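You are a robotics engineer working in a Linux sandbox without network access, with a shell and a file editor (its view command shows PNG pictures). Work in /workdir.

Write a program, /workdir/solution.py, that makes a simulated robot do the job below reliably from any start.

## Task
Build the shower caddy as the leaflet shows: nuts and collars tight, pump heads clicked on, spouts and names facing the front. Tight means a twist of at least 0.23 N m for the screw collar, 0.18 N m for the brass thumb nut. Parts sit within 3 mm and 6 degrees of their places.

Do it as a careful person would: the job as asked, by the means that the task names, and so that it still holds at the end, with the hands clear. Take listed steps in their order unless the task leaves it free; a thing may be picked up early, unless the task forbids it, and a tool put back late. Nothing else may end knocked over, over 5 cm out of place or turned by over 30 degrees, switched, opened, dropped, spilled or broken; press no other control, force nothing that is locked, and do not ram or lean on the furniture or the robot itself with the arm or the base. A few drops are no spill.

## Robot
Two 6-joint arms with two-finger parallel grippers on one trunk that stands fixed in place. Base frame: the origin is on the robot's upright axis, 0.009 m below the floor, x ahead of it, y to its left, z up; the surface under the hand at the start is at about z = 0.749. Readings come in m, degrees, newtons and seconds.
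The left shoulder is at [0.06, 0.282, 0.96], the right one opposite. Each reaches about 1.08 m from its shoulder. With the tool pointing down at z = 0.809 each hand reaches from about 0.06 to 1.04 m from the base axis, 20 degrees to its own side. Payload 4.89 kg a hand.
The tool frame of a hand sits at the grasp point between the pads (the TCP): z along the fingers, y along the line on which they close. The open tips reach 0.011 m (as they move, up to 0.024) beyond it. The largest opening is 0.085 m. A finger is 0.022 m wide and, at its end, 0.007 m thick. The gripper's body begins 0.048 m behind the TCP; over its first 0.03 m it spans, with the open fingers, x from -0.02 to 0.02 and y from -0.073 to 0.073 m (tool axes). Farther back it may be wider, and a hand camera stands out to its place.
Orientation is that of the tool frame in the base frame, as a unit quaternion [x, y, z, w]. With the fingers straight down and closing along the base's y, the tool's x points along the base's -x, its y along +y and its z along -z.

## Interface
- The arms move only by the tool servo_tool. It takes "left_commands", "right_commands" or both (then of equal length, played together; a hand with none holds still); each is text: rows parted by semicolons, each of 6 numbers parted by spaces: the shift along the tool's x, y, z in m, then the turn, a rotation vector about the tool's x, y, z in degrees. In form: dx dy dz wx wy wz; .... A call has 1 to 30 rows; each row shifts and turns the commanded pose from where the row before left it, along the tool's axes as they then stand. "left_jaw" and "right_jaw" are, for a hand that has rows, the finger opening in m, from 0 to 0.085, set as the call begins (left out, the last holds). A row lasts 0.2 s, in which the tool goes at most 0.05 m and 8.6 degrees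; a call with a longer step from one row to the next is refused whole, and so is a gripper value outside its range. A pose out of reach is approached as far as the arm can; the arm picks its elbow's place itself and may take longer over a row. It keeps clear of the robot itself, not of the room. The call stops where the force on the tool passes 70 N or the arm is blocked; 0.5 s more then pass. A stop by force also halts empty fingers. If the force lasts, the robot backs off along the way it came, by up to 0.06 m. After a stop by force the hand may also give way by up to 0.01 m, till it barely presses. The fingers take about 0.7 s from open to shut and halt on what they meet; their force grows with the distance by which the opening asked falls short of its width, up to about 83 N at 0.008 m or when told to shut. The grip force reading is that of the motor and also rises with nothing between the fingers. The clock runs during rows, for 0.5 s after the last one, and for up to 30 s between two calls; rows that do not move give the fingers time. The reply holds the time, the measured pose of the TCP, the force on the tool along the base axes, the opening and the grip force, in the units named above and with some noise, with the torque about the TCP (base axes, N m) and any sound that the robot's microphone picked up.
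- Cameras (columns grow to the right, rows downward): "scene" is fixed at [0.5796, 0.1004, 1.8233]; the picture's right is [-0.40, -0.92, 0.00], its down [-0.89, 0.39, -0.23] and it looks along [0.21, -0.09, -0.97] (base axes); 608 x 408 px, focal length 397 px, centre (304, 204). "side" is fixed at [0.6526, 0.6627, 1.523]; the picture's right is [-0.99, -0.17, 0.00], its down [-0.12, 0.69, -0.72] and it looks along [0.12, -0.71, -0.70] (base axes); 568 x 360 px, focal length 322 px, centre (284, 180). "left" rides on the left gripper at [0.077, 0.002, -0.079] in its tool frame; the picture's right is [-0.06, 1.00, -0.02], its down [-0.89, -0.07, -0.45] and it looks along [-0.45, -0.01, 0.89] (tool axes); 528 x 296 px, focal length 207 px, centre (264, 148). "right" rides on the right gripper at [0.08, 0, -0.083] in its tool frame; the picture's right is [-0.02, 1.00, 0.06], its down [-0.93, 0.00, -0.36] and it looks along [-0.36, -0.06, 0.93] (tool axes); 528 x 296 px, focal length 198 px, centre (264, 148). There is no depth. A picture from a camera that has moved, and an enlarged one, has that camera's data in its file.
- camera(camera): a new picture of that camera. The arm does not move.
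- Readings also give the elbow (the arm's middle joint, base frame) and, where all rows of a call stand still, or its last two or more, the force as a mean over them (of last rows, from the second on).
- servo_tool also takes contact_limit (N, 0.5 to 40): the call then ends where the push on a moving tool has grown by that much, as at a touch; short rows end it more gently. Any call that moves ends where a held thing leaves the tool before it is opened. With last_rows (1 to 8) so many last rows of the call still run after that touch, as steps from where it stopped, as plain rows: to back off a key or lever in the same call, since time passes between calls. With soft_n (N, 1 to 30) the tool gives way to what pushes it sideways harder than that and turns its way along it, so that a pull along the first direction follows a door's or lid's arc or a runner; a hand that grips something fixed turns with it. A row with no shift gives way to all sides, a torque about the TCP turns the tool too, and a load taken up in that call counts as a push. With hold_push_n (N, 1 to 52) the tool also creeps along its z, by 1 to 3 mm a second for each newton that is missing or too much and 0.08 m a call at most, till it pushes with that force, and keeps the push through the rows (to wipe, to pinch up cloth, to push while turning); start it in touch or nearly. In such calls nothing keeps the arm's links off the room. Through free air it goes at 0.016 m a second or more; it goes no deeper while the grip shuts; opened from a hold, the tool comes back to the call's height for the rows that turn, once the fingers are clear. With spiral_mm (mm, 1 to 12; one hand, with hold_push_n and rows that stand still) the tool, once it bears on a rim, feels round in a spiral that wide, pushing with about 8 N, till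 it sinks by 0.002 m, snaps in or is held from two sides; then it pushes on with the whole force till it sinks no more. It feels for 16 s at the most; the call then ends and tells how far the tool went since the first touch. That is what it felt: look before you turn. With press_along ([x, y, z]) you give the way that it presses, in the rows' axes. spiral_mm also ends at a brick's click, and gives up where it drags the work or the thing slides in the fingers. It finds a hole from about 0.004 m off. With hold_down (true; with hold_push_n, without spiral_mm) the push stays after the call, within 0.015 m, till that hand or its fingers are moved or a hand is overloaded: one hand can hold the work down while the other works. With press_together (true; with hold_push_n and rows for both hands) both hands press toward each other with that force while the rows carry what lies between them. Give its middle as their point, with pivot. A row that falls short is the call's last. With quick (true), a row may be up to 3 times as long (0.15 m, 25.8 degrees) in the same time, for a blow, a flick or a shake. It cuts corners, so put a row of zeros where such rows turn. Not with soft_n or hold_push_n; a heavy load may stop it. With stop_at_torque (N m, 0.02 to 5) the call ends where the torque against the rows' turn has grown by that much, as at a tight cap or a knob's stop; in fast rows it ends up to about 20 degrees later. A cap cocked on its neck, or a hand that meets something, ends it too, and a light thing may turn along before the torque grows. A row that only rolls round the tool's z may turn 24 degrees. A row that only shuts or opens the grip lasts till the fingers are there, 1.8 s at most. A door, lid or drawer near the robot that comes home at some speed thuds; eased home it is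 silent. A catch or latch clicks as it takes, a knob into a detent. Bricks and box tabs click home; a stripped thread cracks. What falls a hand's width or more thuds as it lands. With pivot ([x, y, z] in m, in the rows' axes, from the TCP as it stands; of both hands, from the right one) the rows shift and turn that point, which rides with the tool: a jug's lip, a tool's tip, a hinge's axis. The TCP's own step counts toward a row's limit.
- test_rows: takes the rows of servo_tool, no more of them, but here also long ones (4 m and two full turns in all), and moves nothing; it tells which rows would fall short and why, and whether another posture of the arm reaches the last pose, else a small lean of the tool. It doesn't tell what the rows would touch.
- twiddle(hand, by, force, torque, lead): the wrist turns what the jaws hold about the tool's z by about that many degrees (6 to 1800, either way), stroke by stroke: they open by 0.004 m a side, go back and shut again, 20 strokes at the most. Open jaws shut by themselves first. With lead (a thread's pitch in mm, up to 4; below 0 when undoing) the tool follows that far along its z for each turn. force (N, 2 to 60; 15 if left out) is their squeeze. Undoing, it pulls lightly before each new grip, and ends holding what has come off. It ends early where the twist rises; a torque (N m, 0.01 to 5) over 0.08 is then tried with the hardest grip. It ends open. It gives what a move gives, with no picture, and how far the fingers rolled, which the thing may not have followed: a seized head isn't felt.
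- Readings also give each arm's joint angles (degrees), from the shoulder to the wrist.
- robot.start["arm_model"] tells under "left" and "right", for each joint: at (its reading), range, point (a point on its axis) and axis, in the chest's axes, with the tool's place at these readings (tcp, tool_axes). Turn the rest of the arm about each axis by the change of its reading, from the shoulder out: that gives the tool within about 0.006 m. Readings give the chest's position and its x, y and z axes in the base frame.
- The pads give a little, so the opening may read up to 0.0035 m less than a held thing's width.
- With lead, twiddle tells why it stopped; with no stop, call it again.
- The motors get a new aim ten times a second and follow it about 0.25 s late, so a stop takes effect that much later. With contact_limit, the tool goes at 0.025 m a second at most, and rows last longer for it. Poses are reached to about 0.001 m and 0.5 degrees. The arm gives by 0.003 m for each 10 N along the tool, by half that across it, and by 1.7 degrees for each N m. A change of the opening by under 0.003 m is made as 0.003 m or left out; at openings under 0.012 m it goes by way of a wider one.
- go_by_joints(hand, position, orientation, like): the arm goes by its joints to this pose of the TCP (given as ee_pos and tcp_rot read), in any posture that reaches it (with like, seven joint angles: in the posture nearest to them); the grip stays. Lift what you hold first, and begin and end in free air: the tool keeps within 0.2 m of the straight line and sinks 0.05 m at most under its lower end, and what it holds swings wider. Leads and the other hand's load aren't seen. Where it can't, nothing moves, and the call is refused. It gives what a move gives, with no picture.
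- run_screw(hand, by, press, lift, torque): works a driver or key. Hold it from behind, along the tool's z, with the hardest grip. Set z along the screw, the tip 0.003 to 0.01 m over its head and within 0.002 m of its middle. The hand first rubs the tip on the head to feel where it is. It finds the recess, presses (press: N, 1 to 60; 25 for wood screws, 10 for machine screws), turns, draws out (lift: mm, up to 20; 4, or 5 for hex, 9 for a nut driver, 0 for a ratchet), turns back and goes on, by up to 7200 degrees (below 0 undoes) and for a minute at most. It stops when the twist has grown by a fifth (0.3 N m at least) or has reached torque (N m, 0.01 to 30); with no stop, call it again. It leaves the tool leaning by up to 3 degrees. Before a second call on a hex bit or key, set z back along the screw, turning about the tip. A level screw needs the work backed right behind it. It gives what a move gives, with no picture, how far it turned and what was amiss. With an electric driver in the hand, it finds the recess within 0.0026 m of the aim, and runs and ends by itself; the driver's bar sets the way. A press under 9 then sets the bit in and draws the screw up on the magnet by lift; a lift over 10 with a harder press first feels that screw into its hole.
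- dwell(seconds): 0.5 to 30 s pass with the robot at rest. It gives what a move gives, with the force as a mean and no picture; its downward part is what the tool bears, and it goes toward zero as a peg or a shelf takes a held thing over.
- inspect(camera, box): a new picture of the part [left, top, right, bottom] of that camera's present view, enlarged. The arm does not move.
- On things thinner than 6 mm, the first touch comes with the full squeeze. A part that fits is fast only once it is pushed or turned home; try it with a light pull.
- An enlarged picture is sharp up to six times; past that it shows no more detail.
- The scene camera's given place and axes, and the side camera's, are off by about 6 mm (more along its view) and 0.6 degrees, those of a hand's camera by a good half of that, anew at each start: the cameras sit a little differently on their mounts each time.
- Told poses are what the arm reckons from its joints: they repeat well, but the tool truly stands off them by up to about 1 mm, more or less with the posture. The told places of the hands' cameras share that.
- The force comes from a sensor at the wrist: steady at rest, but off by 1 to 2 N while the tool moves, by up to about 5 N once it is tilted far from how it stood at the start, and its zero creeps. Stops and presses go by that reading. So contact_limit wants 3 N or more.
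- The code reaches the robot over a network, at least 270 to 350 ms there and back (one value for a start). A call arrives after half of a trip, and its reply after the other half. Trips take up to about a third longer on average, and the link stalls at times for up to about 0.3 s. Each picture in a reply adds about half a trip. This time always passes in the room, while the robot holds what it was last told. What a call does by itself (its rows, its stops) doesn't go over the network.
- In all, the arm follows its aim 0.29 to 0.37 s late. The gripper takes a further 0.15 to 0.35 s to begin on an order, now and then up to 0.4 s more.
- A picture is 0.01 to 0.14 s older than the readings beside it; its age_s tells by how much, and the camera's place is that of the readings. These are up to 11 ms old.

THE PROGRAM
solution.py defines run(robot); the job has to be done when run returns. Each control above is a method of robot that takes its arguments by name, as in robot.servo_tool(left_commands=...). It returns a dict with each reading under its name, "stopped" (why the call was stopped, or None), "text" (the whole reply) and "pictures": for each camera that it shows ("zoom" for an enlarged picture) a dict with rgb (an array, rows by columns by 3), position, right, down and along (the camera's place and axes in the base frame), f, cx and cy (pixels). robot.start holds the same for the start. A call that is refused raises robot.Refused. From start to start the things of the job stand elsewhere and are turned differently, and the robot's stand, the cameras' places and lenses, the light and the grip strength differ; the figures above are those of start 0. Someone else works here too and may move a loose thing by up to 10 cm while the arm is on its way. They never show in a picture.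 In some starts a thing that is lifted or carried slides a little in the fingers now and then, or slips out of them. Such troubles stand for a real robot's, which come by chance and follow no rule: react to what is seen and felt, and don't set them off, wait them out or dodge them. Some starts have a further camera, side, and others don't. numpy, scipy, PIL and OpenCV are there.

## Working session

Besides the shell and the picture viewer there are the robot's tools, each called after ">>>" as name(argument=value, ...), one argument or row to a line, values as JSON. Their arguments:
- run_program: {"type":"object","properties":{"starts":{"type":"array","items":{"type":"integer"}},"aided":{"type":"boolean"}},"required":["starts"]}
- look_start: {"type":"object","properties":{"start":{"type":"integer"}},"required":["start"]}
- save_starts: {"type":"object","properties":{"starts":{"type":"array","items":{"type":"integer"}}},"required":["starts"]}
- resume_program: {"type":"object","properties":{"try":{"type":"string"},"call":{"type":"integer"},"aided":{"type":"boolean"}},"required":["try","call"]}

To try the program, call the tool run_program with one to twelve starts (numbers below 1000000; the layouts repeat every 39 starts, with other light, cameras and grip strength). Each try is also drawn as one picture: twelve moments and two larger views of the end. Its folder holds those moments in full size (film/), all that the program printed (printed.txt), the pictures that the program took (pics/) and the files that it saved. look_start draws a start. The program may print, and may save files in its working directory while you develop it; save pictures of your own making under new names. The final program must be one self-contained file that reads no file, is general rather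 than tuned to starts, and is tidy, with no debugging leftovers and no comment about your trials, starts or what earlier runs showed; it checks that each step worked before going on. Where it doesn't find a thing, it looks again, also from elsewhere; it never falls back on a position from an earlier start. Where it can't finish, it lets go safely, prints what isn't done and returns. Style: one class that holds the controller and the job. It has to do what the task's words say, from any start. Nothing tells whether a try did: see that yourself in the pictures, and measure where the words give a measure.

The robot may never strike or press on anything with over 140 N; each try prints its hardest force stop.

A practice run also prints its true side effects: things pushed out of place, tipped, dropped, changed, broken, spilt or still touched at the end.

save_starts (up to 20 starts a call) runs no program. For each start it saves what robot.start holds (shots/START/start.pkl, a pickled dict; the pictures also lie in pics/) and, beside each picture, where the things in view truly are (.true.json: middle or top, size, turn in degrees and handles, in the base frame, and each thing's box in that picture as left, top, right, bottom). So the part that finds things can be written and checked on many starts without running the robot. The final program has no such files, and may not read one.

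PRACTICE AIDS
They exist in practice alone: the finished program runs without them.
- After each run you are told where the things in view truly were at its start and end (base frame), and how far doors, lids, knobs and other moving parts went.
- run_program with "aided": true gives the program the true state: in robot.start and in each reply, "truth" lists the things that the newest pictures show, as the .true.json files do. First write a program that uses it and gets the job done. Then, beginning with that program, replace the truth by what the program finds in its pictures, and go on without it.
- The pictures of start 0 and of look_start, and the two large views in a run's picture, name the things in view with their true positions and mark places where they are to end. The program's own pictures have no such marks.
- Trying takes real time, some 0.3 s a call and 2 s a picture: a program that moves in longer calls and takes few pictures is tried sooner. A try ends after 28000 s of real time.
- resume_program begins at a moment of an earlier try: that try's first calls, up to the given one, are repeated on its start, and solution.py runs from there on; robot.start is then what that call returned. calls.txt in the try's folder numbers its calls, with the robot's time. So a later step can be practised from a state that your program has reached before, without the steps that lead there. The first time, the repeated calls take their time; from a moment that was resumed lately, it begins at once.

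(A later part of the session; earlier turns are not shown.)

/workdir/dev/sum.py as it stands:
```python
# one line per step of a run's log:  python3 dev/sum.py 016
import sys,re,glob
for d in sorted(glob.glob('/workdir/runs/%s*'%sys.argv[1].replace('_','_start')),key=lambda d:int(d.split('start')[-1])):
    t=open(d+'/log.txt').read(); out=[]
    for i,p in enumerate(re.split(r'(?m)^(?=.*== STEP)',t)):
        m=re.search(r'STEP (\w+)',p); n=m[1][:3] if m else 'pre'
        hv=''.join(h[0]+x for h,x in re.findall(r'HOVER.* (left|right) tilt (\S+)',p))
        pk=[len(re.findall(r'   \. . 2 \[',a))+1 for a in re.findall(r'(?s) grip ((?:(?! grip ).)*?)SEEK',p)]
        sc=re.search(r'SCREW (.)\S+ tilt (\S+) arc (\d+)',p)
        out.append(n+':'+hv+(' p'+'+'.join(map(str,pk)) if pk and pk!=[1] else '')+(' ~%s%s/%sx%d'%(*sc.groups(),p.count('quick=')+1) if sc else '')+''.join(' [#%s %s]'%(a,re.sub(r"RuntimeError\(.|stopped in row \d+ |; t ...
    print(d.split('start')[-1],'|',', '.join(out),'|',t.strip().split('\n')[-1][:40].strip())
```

>>> run_program(
  starts=[226,227,228,229,230,231,232,233],
)

```text
start 226: the program ran to its end; ended at 1301 s after 608 calls; force stops 0; side effects: none; picture: runs/055_start226/film.png
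truly, at the start (base frame, m): caddy base middle [0.893, 0.029, 0.806], turned -85.0 degrees; green caddy bottle middle [0.809, 0.409, 0.803], turned 7.0 degrees; dip tube pump middle [0.901, -0.211, 0.821], turned 96.0 degrees; green name plate middle [0.777, -0.344, 0.762], turned -82.0 degrees; orange caddy bottle middle [0.902, 0.25, 0.803], turned -15.0 degrees; dip tube pump middle [0.922, -0.261, 0.821], turned 36.0 degrees; orange name plate middle [0.765, -0.264, 0.762], turned 98.0 degrees; pink caddy bottle middle [0.714, 0.444, 0.803], turned 62.0 degrees; dip tube pump middle [0.942, -0.311, 0.821], turned -40.0 degrees; pink name plate middle [0.789, -0.425, 0.762], turned -82.0 degrees; lock plate middle [0.713, 0.033, 0.758], turned -85.0 degrees; white drip tray middle [0.644, 0.041, 0.751], turned -86.0 degrees; screw collar middle [0.666, 0.308, 0.75], turned -76.0 degrees; pump head middle [0.622, 0.193, 0.752], turned -45.0 degrees; screw collar middle [0.759, 0.276, 0.75], turned -113.0 degrees; pump head middle [0.78, 0.319, 0.752], turned 25.0 degrees
truly, at the end (base frame, m): caddy base middle [0.832, 0.02, 0.806], turned -86.0 degrees; green caddy bottle middle [0.854, 0.091, 0.81], turned 4.0 degrees; dip tube pump middle [0.854, 0.091, 0.837], turned 80.0 degrees; green name plate middle [0.77, 0.084, 0.763], turned -86.0 degrees; orange caddy bottle middle [0.859, 0.022, 0.81], turned 4.0 degrees; dip tube pump middle [0.859, 0.021, 0.837], turned 61.0 degrees; orange name plate middle [0.775, 0.015, 0.763], turned -85.0 degrees; pink caddy bottle middle [0.865, -0.046, 0.81], turned 93.0 degrees; dip tube pump middle [0.865, -0.046, 0.837], turned -44.0 degrees; pink name plate middle [0.78, -0.052, 0.763], turned -85.0 degrees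; lock plate middle [0.86, 0.022, 0.849], turned -85.0 degrees; white drip tray middle [0.808, 0.018, 0.758], turned -86.0 degrees; screw collar middle [0.859, 0.022, 0.868], turned 126.0 degrees; pump head middle [0.849, -0.047, 0.905], turned -86.0 degrees; screw collar middle [0.865, -0.046, 0.868], turned 79.0 degrees; pump head middle [0.838, 0.09, 0.905], turned -85.0 degrees
The caddy is built.

start 227: the program ran to its end; ended at 1546 s after 712 calls; force stops 0; side effects: none; picture: runs/055_start227/film.png
truly, at the start (base frame, m): caddy base middle [0.86, -0.054, 0.795], turned -103.0 degrees; green caddy bottle middle [0.814, 0.391, 0.792], turned -26.0 degrees; dip tube pump middle [0.933, -0.266, 0.809], turned -15.0 degrees; green name plate middle [0.751, -0.445, 0.753], turned 80.0 degrees; orange caddy bottle middle [0.902, 0.412, 0.792], turned -106.0 degrees; dip tube pump middle [0.92, -0.316, 0.809], turned 54.0 degrees; orange name plate middle [0.764, -0.368, 0.753], turned -100.0 degrees; pink caddy bottle middle [0.947, 0.277, 0.792], turned 116.0 degrees; dip tube pump middle [0.907, -0.366, 0.809], turned 21.0 degrees; pink name plate middle [0.778, -0.291, 0.753], turned -100.0 degrees; lock plate middle [0.638, 0.039, 0.749], turned 88.0 degrees; white drip tray middle [0.724, -0.064, 0.742], turned 74.0 degrees; screw collar middle [0.844, 0.17, 0.741], turned -127.0 degrees; pump head middle [0.605, -0.32, 0.743], turned 171.0 degrees; screw collar middle [0.821, 0.248, 0.741], turned 69.0 degrees; pump head middle [0.628, 0.318, 0.743], turned -99.0 degrees
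truly, at the end (base frame, m): caddy base middle [0.773, -0.021, 0.795], turned -104.0 degrees; green caddy bottle middle [0.815, 0.037, 0.798], turned -16.0 degrees; dip tube pump middle [0.814, 0.037, 0.824], turned -21.0 degrees; green name plate middle [0.736, 0.057, 0.754], turned -103.0 degrees; orange caddy bottle middle [0.798, -0.027, 0.798], turned -104.0 degrees; dip tube pump middle [0.798, -0.027, 0.824], turned 59.0 degrees; orange name plate middle [0.72, -0.007, 0.754], turned -104.0 degrees; pink caddy bottle middle [0.782, -0.091, 0.798], turned 76.0 degrees; dip tube pump middle [0.782, -0.091, 0.824], turned 16.0 degrees; pink name plate middle [0.704, -0.071, 0.754], turned -105.0 degrees; lock plate middle [0.799, -0.027, 0.836], turned 76.0 degrees; white drip tray middle [0.75, -0.015, 0.749], turned 76.0 degrees; screw collar middle [0.782, -0.091, 0.855], turned 140.0 degrees; pump head middle [0.768, -0.087, 0.89], turned -105.0 degrees; screw collar middle [0.815, 0.037, 0.855], turned -53.0 degrees; pump head middle [0.784, -0.023, 0.89], turned -105.0 degrees
Mishap: the nut was not gripped: it is not between the fingers
The caddy is built.

start 228: the program ran to its end; ended at 1435 s after 753 calls; force stops 0; side effects: none; picture: runs/055_start228/film.png
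truly, at the start (base frame, m): caddy base middle [0.952, -0.009, 0.795], turned -97.0 degrees; green caddy bottle middle [1.053, 0.269, 0.792], turned -64.0 degrees; dip tube pump middle [0.908, -0.232, 0.81], turned -132.0 degrees; green name plate middle [0.83, -0.296, 0.753], turned 100.0 degrees; orange caddy bottle middle [0.704, 0.432, 0.792], turned 135.0 degrees; dip tube pump middle [0.918, -0.283, 0.81], turned 129.0 degrees; orange name plate middle [0.84, -0.356, 0.753], turned -81.0 degrees; pink caddy bottle middle [0.96, 0.291, 0.792], turned 86.0 degrees; dip tube pump middle [0.928, -0.334, 0.81], turned -66.0 degrees; pink name plate middle [0.815, -0.202, 0.753], turned -81.0 degrees; lock plate middle [0.831, 0.013, 0.749], turned -87.0 degrees; white drip tray middle [0.741, -0.067, 0.743], turned -79.0 degrees; screw collar middle [0.731, 0.172, 0.741], turned -42.0 degrees; pump head middle [0.864, 0.395, 0.743], turned -164.0 degrees; screw collar middle [0.86, 0.293, 0.741], turned -98.0 degrees; pump head middle [0.928, 0.187, 0.743], turned -98.0 degrees
truly, at the end (base frame, m): caddy base middle [0.746, 0.135, 0.794], turned 160.0 degrees; green caddy bottle middle [0.799, 0.088, 0.798], turned 159.0 degrees; dip tube pump middle [0.798, 0.088, 0.824], turned 143.0 degrees; green name plate middle [0.83, -0.296, 0.753], turned 100.0 degrees; orange caddy bottle middle [0.737, 0.11, 0.798], turned -22.0 degrees; dip tube pump middle [0.736, 0.11, 0.823], turned 56.0 degrees; orange name plate middle [0.84, -0.356, 0.753], turned -81.0 degrees; pink caddy bottle middle [0.675, 0.133, 0.797], turned -22.0 degrees; dip tube pump middle [0.675, 0.133, 0.823], turned -130.0 degrees; pink name plate middle [0.815, -0.202, 0.753], turned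 -81.0 degrees; lock plate middle [0.737, 0.11, 0.836], turned 160.0 degrees; white drip tray middle [0.754, 0.157, 0.749], turned 160.0 degrees; screw collar middle [0.798, 0.088, 0.855], turned 81.0 degrees; pump head middle [0.864, 0.395, 0.743], turned -164.0 degrees; screw collar middle [0.736, 0.11, 0.854], turned 90.0 degrees; pump head middle [0.928, 0.187, 0.743], turned -98.0 degrees
Mishap: the tray has slipped out of the fingers
Mishap: no hand can get at the tray
Mishap: the caddy is not to be seen
Mishap: the caddy is not to be seen
Mishap: the caddy is not to be seen
Mishap: the caddy is not to be seen
Mishap: the caddy is not to be seen
Mishap: the caddy is not to be seen
Not done: collar, head, head, head, green name, orange name, pink name

start 229: the program ran to its end; ended at 1611 s after 740 calls; force stops 0; side effects: none; picture: runs/055_start229/film.png
truly, at the start (base frame, m): caddy base middle [0.871, -0.043, 0.797], turned -94.0 degrees; green caddy bottle middle [0.948, 0.231, 0.794], turned 82.0 degrees; dip tube pump middle [0.832, -0.347, 0.812], turned -113.0 degrees; green name plate middle [0.728, -0.373, 0.755], turned 84.0 degrees; orange caddy bottle middle [0.86, 0.182, 0.794], turned -150.0 degrees; dip tube pump middle [0.817, -0.397, 0.812], turned 172.0 degrees; orange name plate middle [0.738, -0.295, 0.755], turned -97.0 degrees; pink caddy bottle middle [1.051, 0.265, 0.794], turned 51.0 degrees; dip tube pump middle [0.803, -0.447, 0.812], turned 84.0 degrees; pink name plate middle [0.747, -0.218, 0.755], turned -97.0 degrees; lock plate middle [0.716, -0.029, 0.752], turned 71.0 degrees; white drip tray middle [0.636, -0.045, 0.745], turned -98.0 degrees; screw collar middle [0.625, -0.254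, 0.743], turned -104.0 degrees; pump head middle [0.735, 0.162, 0.745], turned -9.0 degrees; screw collar middle [0.654, 0.186, 0.743], turned -100.0 degrees; pump head middle [0.84, 0.313, 0.745], turned -147.0 degrees
truly, at the end (base frame, m): caddy base middle [0.838, -0.041, 0.797], turned -104.0 degrees; green caddy bottle middle [0.88, 0.017, 0.801], turned 75.0 degrees; dip tube pump middle [0.879, 0.017, 0.827], turned -69.0 degrees; green name plate middle [0.801, 0.037, 0.756], turned -104.0 degrees; orange caddy bottle middle [0.863, -0.047, 0.801], turned 165.0 degrees; dip tube pump middle [0.863, -0.047, 0.827], turned -149.0 degrees; orange name plate middle [0.785, -0.027, 0.756], turned -104.0 degrees; pink caddy bottle middle [0.848, -0.111, 0.801], turned 76.0 degrees; dip tube pump middle [0.848, -0.111, 0.827], turned 119.0 degrees; pink name plate middle [0.768, -0.091, 0.756], turned -104.0 degrees; lock plate middle [0.863, -0.048, 0.839], turned 76.0 degrees; white drip tray middle [0.815, -0.034, 0.751], turned -104.0 degrees; screw collar middle [0.848, -0.111, 0.857], turned -22.0 degrees; pump head middle [0.833, -0.108, 0.893], turned -104.0 degrees; screw collar middle [0.88, 0.017, 0.857], turned -79.0 degrees; pump head middle [0.865, 0.021, 0.892], turned -103.0 degrees
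Mishap: the pump has slipped out of the fingers
Mishap: the pump has slipped out of the fingers
The caddy is built.

start 230: the program ran to its end; ended at 1774 s after 790 calls; force stops 0; side effects: none; picture: runs/055_start230/film.png
truly, at the start (base frame, m): caddy base middle [0.87, -0.04, 0.81], turned -113.0 degrees; green caddy bottle middle [0.926, 0.154, 0.806], turned 117.0 degrees; dip tube pump middle [0.818, -0.255, 0.825], turned 129.0 degrees; green name plate middle [0.746, -0.257, 0.764], turned 69.0 degrees; orange caddy bottle middle [0.873, 0.44, 0.806], turned 3.0 degrees; dip tube pump middle [0.81, -0.311, 0.825], turned 131.0 degrees; orange name plate middle [0.686, -0.414, 0.764], turned 69.0 degrees; pink caddy bottle middle [0.867, 0.234, 0.806], turned -177.0 degrees; dip tube pump middle [0.801, -0.366, 0.825], turned 156.0 degrees; pink name plate middle [0.716, -0.335, 0.764], turned 69.0 degrees; lock plate middle [0.718, -0.02, 0.759], turned -85.0 degrees; white drip tray middle [0.627, -0.135, 0.753], turned -99.0 degrees; screw collar middle [0.746, 0.427, 0.751], turned -108.0 degrees; pump head middle [0.676, 0.169, 0.754], turned -72.0 degrees; screw collar middle [0.747, 0.285, 0.751], turned -22.0 degrees; pump head middle [0.815, 0.284, 0.754], turned -65.0 degrees
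truly, at the end (base frame, m): caddy base middle [0.845, -0.039, 0.81], turned -90.0 degrees; green caddy bottle middle [0.873, 0.033, 0.813], turned 90.0 degrees; dip tube pump middle [0.873, 0.033, 0.841], turned 133.0 degrees; green name plate middle [0.786, 0.032, 0.765], turned -89.0 degrees; orange caddy bottle middle [0.873, -0.039, 0.813], turned 0.0 degrees; dip tube pump middle [0.873, -0.039, 0.841], turned 131.0 degrees; orange name plate middle [0.786, -0.039, 0.765], turned -89.0 degrees; pink caddy bottle middle [0.873, -0.109, 0.813], turned 180.0 degrees; dip tube pump middle [0.872, -0.109, 0.841], turned 126.0 degrees; pink name plate middle [0.786, -0.109, 0.765], turned -90.0 degrees; lock plate middle [0.873, -0.039, 0.854], turned -90.0 degrees; white drip tray middle [0.82, -0.039, 0.76], turned -90.0 degrees; screw collar middle [0.873, 0.033, 0.874], turned 139.0 degrees; pump head middle [0.856, -0.109, 0.912], turned -90.0 degrees; screw collar middle [0.873, -0.039, 0.874], turned -126.0 degrees; pump head middle [0.856, 0.033, 0.911], turned -89.0 degrees
Mishap: the head has slipped out of the fingers
Mishap: the head has slipped out of the fingers
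Mishap: the head was not gripped: it is not between the fingers
The caddy is built.

start 231: the program ran to its end; ended at 2002 s after 928 calls; force stops 0; side effects: none; picture: runs/055_start231/film.png
truly, at the start (base frame, m): caddy base middle [0.885, -0.004, 0.8], turned 92.0 degrees; green caddy bottle middle [0.979, 0.178, 0.796], turned 42.0 degrees; dip tube pump middle [0.797, -0.224, 0.814], turned -32.0 degrees; green name plate middle [0.701, -0.275, 0.756], turned -109.0 degrees; orange caddy bottle middle [0.895, 0.321, 0.796], turned -21.0 degrees; dip tube pump middle [0.805, -0.276, 0.814], turned -50.0 degrees; orange name plate middle [0.728, -0.194, 0.756], turned 71.0 degrees; pink caddy bottle middle [0.789, 0.51, 0.796], turned 13.0 degrees; dip tube pump middle [0.813, -0.328, 0.814], turned 27.0 degrees; pink name plate middle [0.675, -0.351, 0.756], turned -110.0 degrees; lock plate middle [0.722, -0.011, 0.753], turned 68.0 degrees; white drip tray middle [0.636, 0.098, 0.746], turned -91.0 degrees; screw collar middle [0.673, 0.225, 0.744], turned -134.0 degrees; pump head middle [0.764, 0.193, 0.746], turned -85.0 degrees; screw collar middle [0.887, 0.213, 0.744], turned -95.0 degrees; pump head middle [0.648, 0.346, 0.746], turned -121.0 degrees
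truly, at the end (base frame, m): caddy base middle [0.884, -0.12, 0.8], turned -70.0 degrees; green caddy bottle middle [0.886, -0.048, 0.803], turned 19.0 degrees; dip tube pump middle [0.886, -0.048, 0.829], turned -21.0 degrees; green name plate middle [0.808, -0.077, 0.757], turned -68.0 degrees; orange caddy bottle middle [0.909, -0.111, 0.803], turned -71.0 degrees; dip tube pump middle [0.909, -0.111, 0.829], turned -20.0 degrees; orange name plate middle [0.728, -0.194, 0.756], turned 71.0 degrees; pink caddy bottle middle [0.933, -0.174, 0.803], turned -71.0 degrees; dip tube pump middle [0.933, -0.174, 0.829], turned 35.0 degrees; pink name plate middle [0.675, -0.351, 0.756], turned -110.0 degrees; lock plate middle [0.909, -0.111, 0.842], turned -70.0 degrees; white drip tray middle [0.862, -0.129, 0.752], turned 110.0 degrees; screw collar middle [0.909, -0.111, 0.861], turned 123.0 degrees; pump head middle [0.895, -0.116, 0.896], turned -70.0 degrees; screw collar middle [0.933, -0.174, 0.861], turned 176.0 degrees; pump head middle [0.918, -0.18, 0.896], turned -70.0 degrees
Mishap: the tray has slipped out of the fingers
Mishap: the collar is not where it should be
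Mishap: no hand can bring the name to its seat
Mishap: no hand can bring the name to its seat
Mishap: no hand can bring the name to its seat
Mishap: no hand can bring the name to its seat
Mishap: no hand can bring the name to its seat
Mishap: no hand can bring the name to its seat
Not done: orange name, pink name

start 232: the program ran to its end; ended at 1627 s after 729 calls; force stops 0; side effects: none; picture: runs/055_start232/film.png
truly, at the start (base frame, m): caddy base middle [0.903, 0.062, 0.805], turned -92.0 degrees; green caddy bottle middle [0.914, 0.411, 0.801], turned 84.0 degrees; dip tube pump middle [0.872, -0.152, 0.82], turned 91.0 degrees; green name plate middle [0.737, -0.298, 0.759], turned 90.0 degrees; orange caddy bottle middle [0.867, 0.55, 0.801], turned -16.0 degrees; dip tube pump middle [0.884, -0.207, 0.82], turned 113.0 degrees; orange name plate middle [0.738, -0.382, 0.759], turned 90.0 degrees; pink caddy bottle middle [0.956, 0.289, 0.801], turned 57.0 degrees; dip tube pump middle [0.894, -0.262, 0.82], turned 33.0 degrees; pink name plate middle [0.737, -0.214, 0.759], turned 90.0 degrees; lock plate middle [0.716, 0.048, 0.755], turned -101.0 degrees; white drip tray middle [0.626, 0.013, 0.748], turned -92.0 degrees; screw collar middle [0.744, 0.25, 0.746], turned -107.0 degrees; pump head middle [0.625, 0.202, 0.749], turned -4.0 degrees; screw collar middle [0.793, 0.393, 0.746], turned -83.0 degrees; pump head middle [0.636, 0.292, 0.749], turned -83.0 degrees
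truly, at the end (base frame, m): caddy base middle [0.852, 0.061, 0.805], turned -92.0 degrees; green caddy bottle middle [0.884, 0.13, 0.808], turned 88.0 degrees; dip tube pump middle [0.883, 0.13, 0.836], turned 109.0 degrees; green name plate middle [0.796, 0.134, 0.76], turned -92.0 degrees; orange caddy bottle middle [0.88, 0.059, 0.808], turned -2.0 degrees; dip tube pump middle [0.88, 0.059, 0.836], turned 133.0 degrees; orange name plate middle [0.794, 0.063, 0.76], turned -92.0 degrees; pink caddy bottle middle [0.877, -0.011, 0.808], turned 88.0 degrees; dip tube pump middle [0.877, -0.011, 0.836], turned 60.0 degrees; pink name plate middle [0.791, -0.008, 0.76], turned -92.0 degrees; lock plate middle [0.88, 0.059, 0.849], turned -92.0 degrees; white drip tray middle [0.827, 0.061, 0.755], turned -92.0 degrees; screw collar middle [0.877, -0.011, 0.869], turned 18.0 degrees; pump head middle [0.861, -0.01, 0.906], turned -93.0 degrees; screw collar middle [0.884, 0.13, 0.869], turned 116.0 degrees; pump head middle [0.863, 0.06, 0.906], turned -92.0 degrees
Mishap: the head has slipped out of the fingers
Mishap: the head has slipped out of the fingers
The caddy is built.

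start 233: the program ran to its end; ended at 1625 s after 938 calls; force stops 0; side effects: none; picture: runs/055_start233/film.png
truly, at the start (base frame, m): caddy base middle [0.894, -0.134, 0.809], turned -97.0 degrees; green caddy bottle middle [0.876, 0.145, 0.805], turned -137.0 degrees; dip tube pump middle [0.87, -0.344, 0.825], turned 57.0 degrees; green name plate middle [0.76, -0.533, 0.761], turned 96.0 degrees; orange caddy bottle middle [0.675, 0.35, 0.805], turned 60.0 degrees; dip tube pump middle [0.861, -0.402, 0.825], turned 97.0 degrees; orange name plate middle [0.751, -0.445, 0.761], turned 96.0 degrees; pink caddy bottle middle [0.846, 0.297, 0.805], turned 147.0 degrees; dip tube pump middle [0.854, -0.461, 0.825], turned -65.0 degrees; pink name plate middle [0.742, -0.356, 0.761], turned 96.0 degrees; lock plate middle [0.759, -0.115, 0.755], turned -106.0 degrees; white drip tray middle [0.673, -0.121, 0.749], turned -96.0 degrees; screw collar middle [0.758, 0.126, 0.747], turned 153.0 degrees; pump head middle [0.63, 0.121, 0.75], turned -95.0 degrees; screw collar middle [0.785, 0.175, 0.747], turned -94.0 degrees; pump head middle [0.688, 0.227, 0.75], turned -87.0 degrees
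truly, at the end (base frame, m): caddy base middle [0.894, -0.134, 0.809], turned -97.0 degrees; green caddy bottle middle [0.933, -0.063, 0.813], turned 173.0 degrees; dip tube pump middle [0.87, -0.344, 0.825], turned 57.0 degrees; green name plate middle [0.76, -0.533, 0.761], turned 96.0 degrees; orange caddy bottle middle [0.923, -0.138, 0.813], turned -7.0 degrees; dip tube pump middle [0.861, -0.402, 0.825], turned 97.0 degrees; orange name plate middle [0.751, -0.445, 0.761], turned 96.0 degrees; pink caddy bottle middle [0.865, 0.306, 0.805], turned 146.0 degrees; dip tube pump middle [0.854, -0.461, 0.825], turned -65.0 degrees; pink name plate middle [0.742, -0.356, 0.761], turned 96.0 degrees; lock plate middle [0.759, -0.115, 0.755], turned -106.0 degrees; white drip tray middle [0.867, -0.131, 0.757], turned -97.0 degrees; screw collar middle [0.758, 0.126, 0.747], turned 153.0 degrees; pump head middle [0.63, 0.121, 0.75], turned -95.0 degrees; screw collar middle [0.785, 0.175, 0.747], turned -94.0 degrees; pump head middle [0.688, 0.227, 0.75], turned -87.0 degrees
Mishap: the bottle does not go in
Mishap: the bottle does not go in
Mishap: the bottle does not go in
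Mishap: the bottle does not go in
Mishap: the bottle does not go in
Mishap: the bottle does not go in
Not done: pink bottle, plate, nut, nut, pump, pump, pump, collar, collar, collar, head, head, head, green name, orange name, pink name
```

```bash
cd /workdir; wc -l src/*.py; ls; ls dev
```

```text
   208 src/a_geometry.py
   117 src/b_parts.py
   271 src/c_vision.py
   183 src/d_plan.py
   588 src/e_look.py
   510 src/f_move.py
   264 src/g_job.py
  2141 total
__pycache__
dev
pics
runs
shots
solution.py
src
start0
view
a.py
col.py
conf.py
d1.py
d2.py
d3.py
d4.py
dr.py
e1.py
e2.py
e3.py
e3lib.py
e4.py
e5.py
e6.py
e7.py
e8.py
e9.py
ed.py
ex.py
fl.py
fl2.py
ft.py
g1.py
g2.py
g3.py
g4.py
harness.py
ld.py
lg.sh
lib0.py
lie.py
looks
mc.py
mk.sh
mont.py
ortho.py
ov.sh
p1.py
p10.py
p11.py
p12.py
p13.py
p14.py
p15.py
p16.py
p17.py
p18.py
p19.py
p2.py
p20.py
p21.py
p22.py
p23.py
p24.py
p25.py
p26.py
p27.py
p28.py
p29.py
p3.py
p30.py
p31.py
p32.py
p33.py
p34.py
p35.py
p36.py
p37.py
p38.py
p39.py
p4.py
p40.py
p41.py
p42.py
p43.py
p44.py
p45.py
p46.py
p47.py
p5.py
p6.py
p7.py
p8.py
p9.py
rs.sh
rv.py
s1.py
s2.py
s3.py
s4.py
s5.py
s6.py
s7.py
sim.py
src_019
src_020
src_021
src_023
src_025
src_028
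src_030
src_034
src_036
src_038
src_047
sum.py
t1.py
t10.py
t11.py
t12.py
t13.py
t14.py
t15.py
t16.py
t17.py
t18.py
t19.py
t2.py
t20.py
t21.py
t22.py
t23.py
t24.py
t25.py
t26.py
t27.py
t28.py
t29.py
t3.py
t30.py
t31.py
t32.py
t33.py
t34.py
t4.py
t40.py
t41.py
t42.py
t43.py
t44.py
t45.py
t46.py
t47.py
t48.py
t49.py
t5.py
t50.py
t51.py
t6.py
t7.py
t8.py
t9.py
top.py
truth.py
u1.py
u2.py
u3.py
u4.py
u5.py
vis.py
x1.py
```

```bash
cd /workdir/dev; python3 sum.py 055 | cut -c1-220
```

```text
226 | pre:, tra:l0, bot:l0, bot:l-10, bot:l-20, pla:l-10, nut:l0 ~l0/300x9, nut:r-5 ~r0/300x8, pum:r-25, pum:r-20, pum:r-15, col:l-5 ~l0/300x3, col:l-10 ~l-10/160x6, col:l-20 ~r0/300x3, hea:l-5, hea:l-15, hea:r-10, nam:r
227 | pre:r0, tra:r0, bot:l0, bot:l0, bot:l-10, pla:r0, nut:l0 [#192 the nut was not gripped: it is not between the fingers], nut:l0 ~l0/300x9, nut:r0 ~r0/300x9, pum:r-15, pum:r-10, pum:r-5, col:l0 ~l0/300x3, col:r0 ~r0/
228 | pre:l0, tra:l0 [#103 the tray has slipped out of the fingers], tra: [#141 no hand can get at the tray], tra:l0, bot:l-35, bot:l0, bot:l-10, pla:l0, nut:l-15 ~l0/300x7, nut:r0 ~l0/300x7, pum:r-30, pum:r-20, pum:r-10
229 | pre:, tra:r0, bot:l-15, bot:l-15, bot:l-40, pla:r-10, nut:l-10 ~l-15/160x13, nut:r0 ~r0/300x8, pum:r-20, pum:r-15, pum:r-5 [#326 the pump has slipped out of the fingers], pum:r0l-35 [#386 the pump has slipped out o
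230 | pre:, tra:r0, bot:l-15, bot:l-20, bot:l-30, pla:r-15, nut:l-5 ~l0/300x7, nut:r0 ~r0/300x7, pum:r-25, pum:r-15, pum:r-10, col:l-15 ~l-10/150x6, col:l-20 ~r-10/150x6, col:r-5 ~r0/300x3, hea:l-15, hea:r-20, hea:r-10 [
231 | pre:r-10, tra:r-5 [#62 the tray has slipped out of the fingers], tra:r-5, bot:l-25, bot:l-35, bot:l-50 p7, pla:l35, nut:l-10 p11+1 ~l-15/150x17, nut:r-15 ~r-15/140x19, pum:r-15, pum:r-15, pum:r-15, col:l-25 [#462 t
232 | pre:, tra:l0, bot:l-5, bot:l-10, bot:l-15, pla:l-5, nut:l0 ~l0/300x7, nut:r-10 ~r0/300x7, pum:l-35, pum:r-30, pum:r-20, col:l-5 ~l0/300x3, col:l-10 ~l-10/160x6, col:l-15 ~r-20/140x7, hea:l-10 [#437 the head has sli
233 | pre:, tra:r0, bot:r-35, bot:r-30, bot:r-50 p11+11+11 [#195 the bottle does not go in], bot:r-50 p11+11+11 [#342 the bottle does not go in], bot:r-50 p11+11+11 [#490 the bottle does not go in], bot:r-50 p11+11+11 [#
```

```bash
cd /workdir; cp -r src dev/src_055; cat src/g_job.py
```

```text
    # ------------------------------------------------------------ bringing the base within reach

    def awkwardness(self, poses):
        """How hard it is to build on the base in each of these poses, or to turn it round first."""
        points = apply(poses, self.scale * np.array([(0, 0, 0), *((x, ROW, 0) for x in COLUMNS)]))[..., :2]
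        left, right = (np.maximum(length(points - (60, 420 * side)) - 880, 0) for side in HANDS.values())
        askew = abs(wrap(heading(poses) + 90))
        building = (0.4 * left + 0.6 * right)[..., 1:].mean(-1) + np.maximum(askew - 15, 0) / 2
        turning = 300 + 8 * np.maximum(np.minimum(left, right)[..., 0] - 16, 0)
        return np.where(askew > 45, turning, building)

    def distance_from_caddy(self, poses, thing):
        """How far a thing lies from the built caddy in each of these poses."""
        points = apply(inverse(poses) @ thing.pose, skin(thing.shape, 40))
        return distance(self.new_thing("caddy").shape, points).min(-1)

    def base_goals(self):
        """Some poses that it is worth moving the base to, the best first."""
        base, movable = self.base, [thing for thing in self.things if thing.name in self.MOVABLE]
        headings = np.r_[-125:-54:7, heading(base.pose) + np.arange(-14, 15, 7)]
        x, y, turn = (grid.ravel() for grid in np.meshgrid(range(660, 1000, 8), range(-220, 261, 20), headings))
        goals = frame(np.c_[x, y, 0 * x + self.table], np.outer(turn, Z))
        chart, sole = self.charts(base, *movable)[20], underside(base.shape[:1])
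        for points in (sole[::9], sole):
            borne = np.all(self.floor[cells(apply(goals, 0.7 * points))] > self.table - 1, axis=-1)
            goals = goals[borne & (headroom(chart, apply(goals, points)) > -1)]
        lifted = headroom(self.floor, apply((goals + base.pose) / 2, sole)) < -1
        at_edge = self.floor[cells(apply(goals, 1.8 * sole))].min(-1) < self.table - 1
        effort = 0.1 * length((goals - base.pose)[:, :2, 3]) + 30 * lifted
        effort += 20 * sum(self.distance_from_caddy(goals, thing) < 20 for thing in movable)
        gains = self.awkwardness(base.pose) - self.awkwardness(goals) - effort
        goals = goals[gains > 12][np.argsort((30 * at_edge - gains)[gains > 12])]
        return goals[np.unique(np.geomspace(1, len(goals), 80).astype(int) - 1)] if len(goals) else []

    def in_the_way(self, caddy):
        """The parts that a planned caddy would cover or keep the hands from."""
        gaps = [(thing, self.distance_from_caddy(caddy.pose, thing)) for thing in self.others(self.base)]
        return [thing for thing, gap in gaps if gap < 15 or gap < 90 and thing.kind.grips and not self.options(
            thing, thing.pose, self.charts(self.base, thing, planned=[caddy]), self.APPROACH + 4)]

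    def base_plans(self, goal, charts):
        """Plans that bring the base to a pose: both hands at its posts or, to turn it round, one at its middle."""
        picks, places = (self.options(self.base, pose, charts, self.APPROACH) for pose in (self.base.pose, goal))
        middle, *posts = self.base.kind.grips
        if length(turn_between(self.base.pose, goal)) > 70:
            return [pair(such(picks, lambda grasp: grasp.hold is middle and abs(grasp.tilt) < 12), places)]
        posts.sort(key=lambda post: -apply(goal, post.point)[1])
        return [pair({key: pick for key, pick in picks.items() if key[0] == hand and pick[1].hold is post}, places)
                for hand, post in zip(HANDS, posts)]

    def base_move(self):
        """The best move of the base that can be made: where to, with what out of the way, how and how high."""
        caddy, charts = self.new_thing("caddy"), self.charts(self.base)
        for caddy.pose in self.base_goals():
            way = np.array(straight(self.base.pose, caddy.pose, 5, 2))
            hurdle = -headroom(charts[2], apply(way, underside(self.base.shape[:1]))).min()
            in_the_way = self.in_the_way(caddy)
            if all(thing.name in self.MOVABLE for thing in in_the_way):
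                plans = self.base_plans(caddy.pose, charts)
                if all(plans) and (hurdle < 40 or len(plans) == 1):
                    return Record(caddy=caddy, in_the_way=in_the_way, plans=plans, lift=(hurdle + 25) * (hurdle > 2))
        return None

    def set_aside(self, thing, *planned):
        picks = self.picks(thing)
        stop, plan = self.stopover(thing, picks, picks, planned)
        self.reach_for(thing, plan)
        self.take(thing, plan)
        self.put_down(stop)

    def shift_base(self, holds, goal, lift):
        """Moves the base, which both hands hold, to a pose. Returns how far above the table it comes to rest."""
        def heights():
            return [(self.tool(hand) - goal @ holds[hand])[2, 3] for hand in HANDS]

        start, end = moved(self.base.pose, (lift + 2) * Z), moved(goal, (lift + 2) * Z)
        way = np.array(straight(self.base.pose, start, 6) + straight(start, end, 10, 2))
        try:
            self.lead_both({hand: way @ holds[hand] for hand in HANDS})
        finally:
            self.lead_both({hand: straight(self.tool(hand), moved(self.tool(hand), -min(heights()) * Z), 4)
                            for hand in HANDS})
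        self.base.pose = goal
        return max(heights())

    def haul(self, goal, plans, lift):
        """Slides or carries the base to a pose with a hand at each post."""
        base, holds, width = self.base, {plan.hand: plan.pick.pose for plan in plans}, plans[0].pick.width

        def ways(poses):
            return {hand: np.array(poses) @ holds[hand] for hand in HANDS}

        above = moved(base.pose, 55 * Z)
        self.lead_both({hand: self.path(hand, above @ holds[hand], 85) for hand in HANDS}, width + 2 * self.APPROACH)
        self.fit([self.close_up(hand, self.visible(base), 17) for hand in HANDS], base, 14)
        aligned = moved(base.pose, 52 * Z)
        if self.lead_both(ways(straight(above, aligned) + straight(aligned, base.pose, 4)), contact_limit=8):
            raise RuntimeError("the fingers met something beside the posts")
        self.play({hand: [STILL] for hand in HANDS}, 0)
        if any(abs(self.gap(hand) - width + 1) > 3.5 for hand in HANDS):
            raise RuntimeError("the posts are not between the fingers")
        origin, holds = base.pose, {hand: inverse(base.pose) @ self.tool(hand) for hand in HANDS}
        perched = self.shift_base(holds, moved(goal, (origin - goal)[2, 3] * Z), lift) > 6 and lift
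        if perched:
            self.shift_base(holds, origin, lift + 10)
        self.play({hand: [STILL] for hand in HANDS}, width + 2 * self.APPROACH)
        self.lead_both(ways(straight(base.pose, moved(base.pose, 55 * Z), 20)))
        if perched:
            raise RuntimeError("something lies where the base is to stand")

    def turn_round(self, goal, plan):
        """Lifts the base by its middle, turns it where nothing tall is near, and sets it down in a pose."""
        self.reach_for(self.base, plan)
        self.take(self.base, plan)
        tall = relief(self.floor, self.others(self.base)) > self.table + 45
        spots = frame(np.mgrid[-200:101:20, -100:101:20, :1].reshape(3, -1).T + goal[:3, 3])
        room = np.minimum(CELL * ndimage.distance_transform_edt(~tall)[cells(spots[:, :3, 3])], self.base.radius + 20)
        spot = spots[np.argmax(room - 0.1 * length((spots - goal)[:, :3, 3]))]
        for pose in (spot @ about(Z, heading(self.base.pose)), spot @ about(Z, heading(goal)), goal):
            self.carry(moved(pose, 60 * Z))
        self.steer(plan.hand, moved(goal, 15 * Z) @ inverse(self.held.offset))
        self.feel(plan.hand, moved(goal, -10 * Z) @ inverse(self.held.offset), 25, 4)
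        self.base.pose = goal
        self.let_go(plan.hand, 30)

    def bring_base(self):
        """Moves the base until it faces the robot and both hands can work on it."""
        for _ in range(7):
            move = self.base_move()
            if not move:
                return
            for thing in move.in_the_way:
                self.set_aside(thing, move.caddy)
            if move.in_the_way:
                self.review()
                continue
            if len(move.plans) == 1:
                self.turn_round(move.caddy.pose, *move.plans)
            else:
                self.haul(move.caddy.pose, move.plans, move.lift)
            self.follow_caddy(move.plans[0].hand, self.base.pose[:3, 3])

    # ------------------------------------------------------------ the steps

    def seated(self, step):
        return next((thing for thing in self.things if thing.seat is step), None)

    def left_to_do(self):
        return [step for step in self.steps if not self.seated(step) or step.sink and not self.seated(step).fast]

    def parts_for(self, step):
        """The loose parts that would do for a step, from left to right."""
        loose = sorted((thing for thing in self.known(step.name, step.colour) if not thing.seat),
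                       key=lambda thing: -thing.pose[1, 3])
        if not loose:
            raise RuntimeError(f"no {step.name} is to be seen")
        return loose

    def make_room(self, thing):
        """Sets aside a loose part that keeps the hands from a thing."""
        loose = [other for other in self.others(thing) if other.name in self.MOVABLE and not other.seat]
        near = sorted(loose, key=lambda other: length((other.pose - thing.pose)[:2, 3]))[:4]
        for group in (group for count in (1, 2, 4) for group in itertools.combinations(near, count)):
            for other in group if self.picks(thing, *group) else ():
                if self.picks(other):
                    berth = self.new_thing("caddy")
                    berth.pose = frame((*apply(thing.pose, thing.middle)[:2], self.table))
                    return self.set_aside(other, berth)
        self.lose(thing, thing.pose)
        raise RuntimeError(f"no hand can get at the {thing.name}")

    def deliver(self, step):
        """Takes a loose part to its seat, by way of the table where one grip will not do."""
        ways = []
        for rank, thing in enumerate(self.parts_for(step)):
            picks, places = self.picks(thing), self.options(thing, self.seat(step), self.charts(thing), self.RELEASE)
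            if thing.name in ("bottle", "head", "name"):
                places = such(places, lambda grasp: grasp.hold.width == thing.kind.grips[0].width)
            if thing.name == "tray":
                places = such(places, lambda grasp: grasp.closing % 180)
            if thing.name == "name":
                # The camera has to see the plate's face, and best from well above.
                places = such(places, lambda grasp: abs(unit(apply(grasp.pose, CAMERA))[1]) > 0.38)
                places = such(places, lambda grasp: unit(apply(grasp.pose, CAMERA))[2] > 0.48) or places
            plan = pair(picks, places)
            cost = (plan.cost + 15 * rank if plan else 1000) - 1000 * thing.astray if picks else 2000
            ways.append((cost, thing, plan, picks, places))
        _, thing, plan, picks, places = min(ways, key=lambda way: way[0])
        for other in (other for other in self.others(thing) if other.astray):
            if distance(thing.shape, apply(inverse(self.seat(step)) @ other.pose, skin(other.shape, 8))).min() < 0:
                return self.set_aside(other)
        if not picks:
            return self.make_room(thing)
        if thing.name == "name" and not thing.checked:
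            return self.read_name(thing)
        stop, plan = (None, plan) if plan else self.stopover(thing, picks, places)
        self.reach_for(thing, plan)
        self.take(thing, plan)
        if stop is None:
            self.insert(step)
        else:
            self.put_down(stop)

    def ready(self, step):
        """Whether a step's part is in its seat or a hand can get at it."""
        return bool(self.seated(step)) or any(not thing.seat and self.picks(thing)
                                              for thing in self.known(step.name, step.colour))

    def install(self):
        """Does the step that is due: of like steps, the first that is ready."""
        left = self.left_to_do()
        step = max((step for step in left if step.name == left[0].name), key=self.ready)
        for _ in range(7):
            if not self.seated(step):
                self.deliver(step)
        thing = self.seated(step)
        if not thing:
            raise RuntimeError(f"the {step.name} does not get to its seat")
        if step.pitch:
            self.screw(thing)
        elif step.sink and not thing.fast:
            self.click_on(thing)

    def persist(self, action):
        """Does something; after a mishap it frees the hands, looks again and tries anew. Returns whether it is done."""
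        for attempt in range(self.TRIES):
            try:
                if attempt:
                    self.free_hands()
                if attempt and self.base:
                    self.review()
                action()
                return True
            except (RuntimeError, ValueError, cv2.error, self.robot.Refused) as mishap:
                print(f"Mishap: {mishap}")
        return False

    def free_hands(self):
        """Puts back what a hand still holds and lifts the hands clear."""
        if self.held and self.held.origin is not None:
            origin, self.held.origin = self.held.origin, None
            self.put_down(origin)
        self.held = None
        for hand in HANDS:
            if self.tool(hand)[2, 3] < self.table + 260:
                self.let_go(hand, 30)

    def withdraw(self):
        self.free_hands()
        self.station_both(*self.PARK)

    def build(self):
        if self.persist(self.first_look) and self.persist(self.bring_base):
            for _ in range(2 * len(self.steps)):
                if not self.left_to_do() or not self.persist(self.install):
                    break
        self.persist(self.withdraw)
        left = [" ".join(filter(None, (step.colour, step.name))) for step in self.left_to_do()]
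        print("Not done: " + ", ".join(left) if left else "The caddy is built.")


def run(robot):
    CaddyBuilder(robot).build()
```

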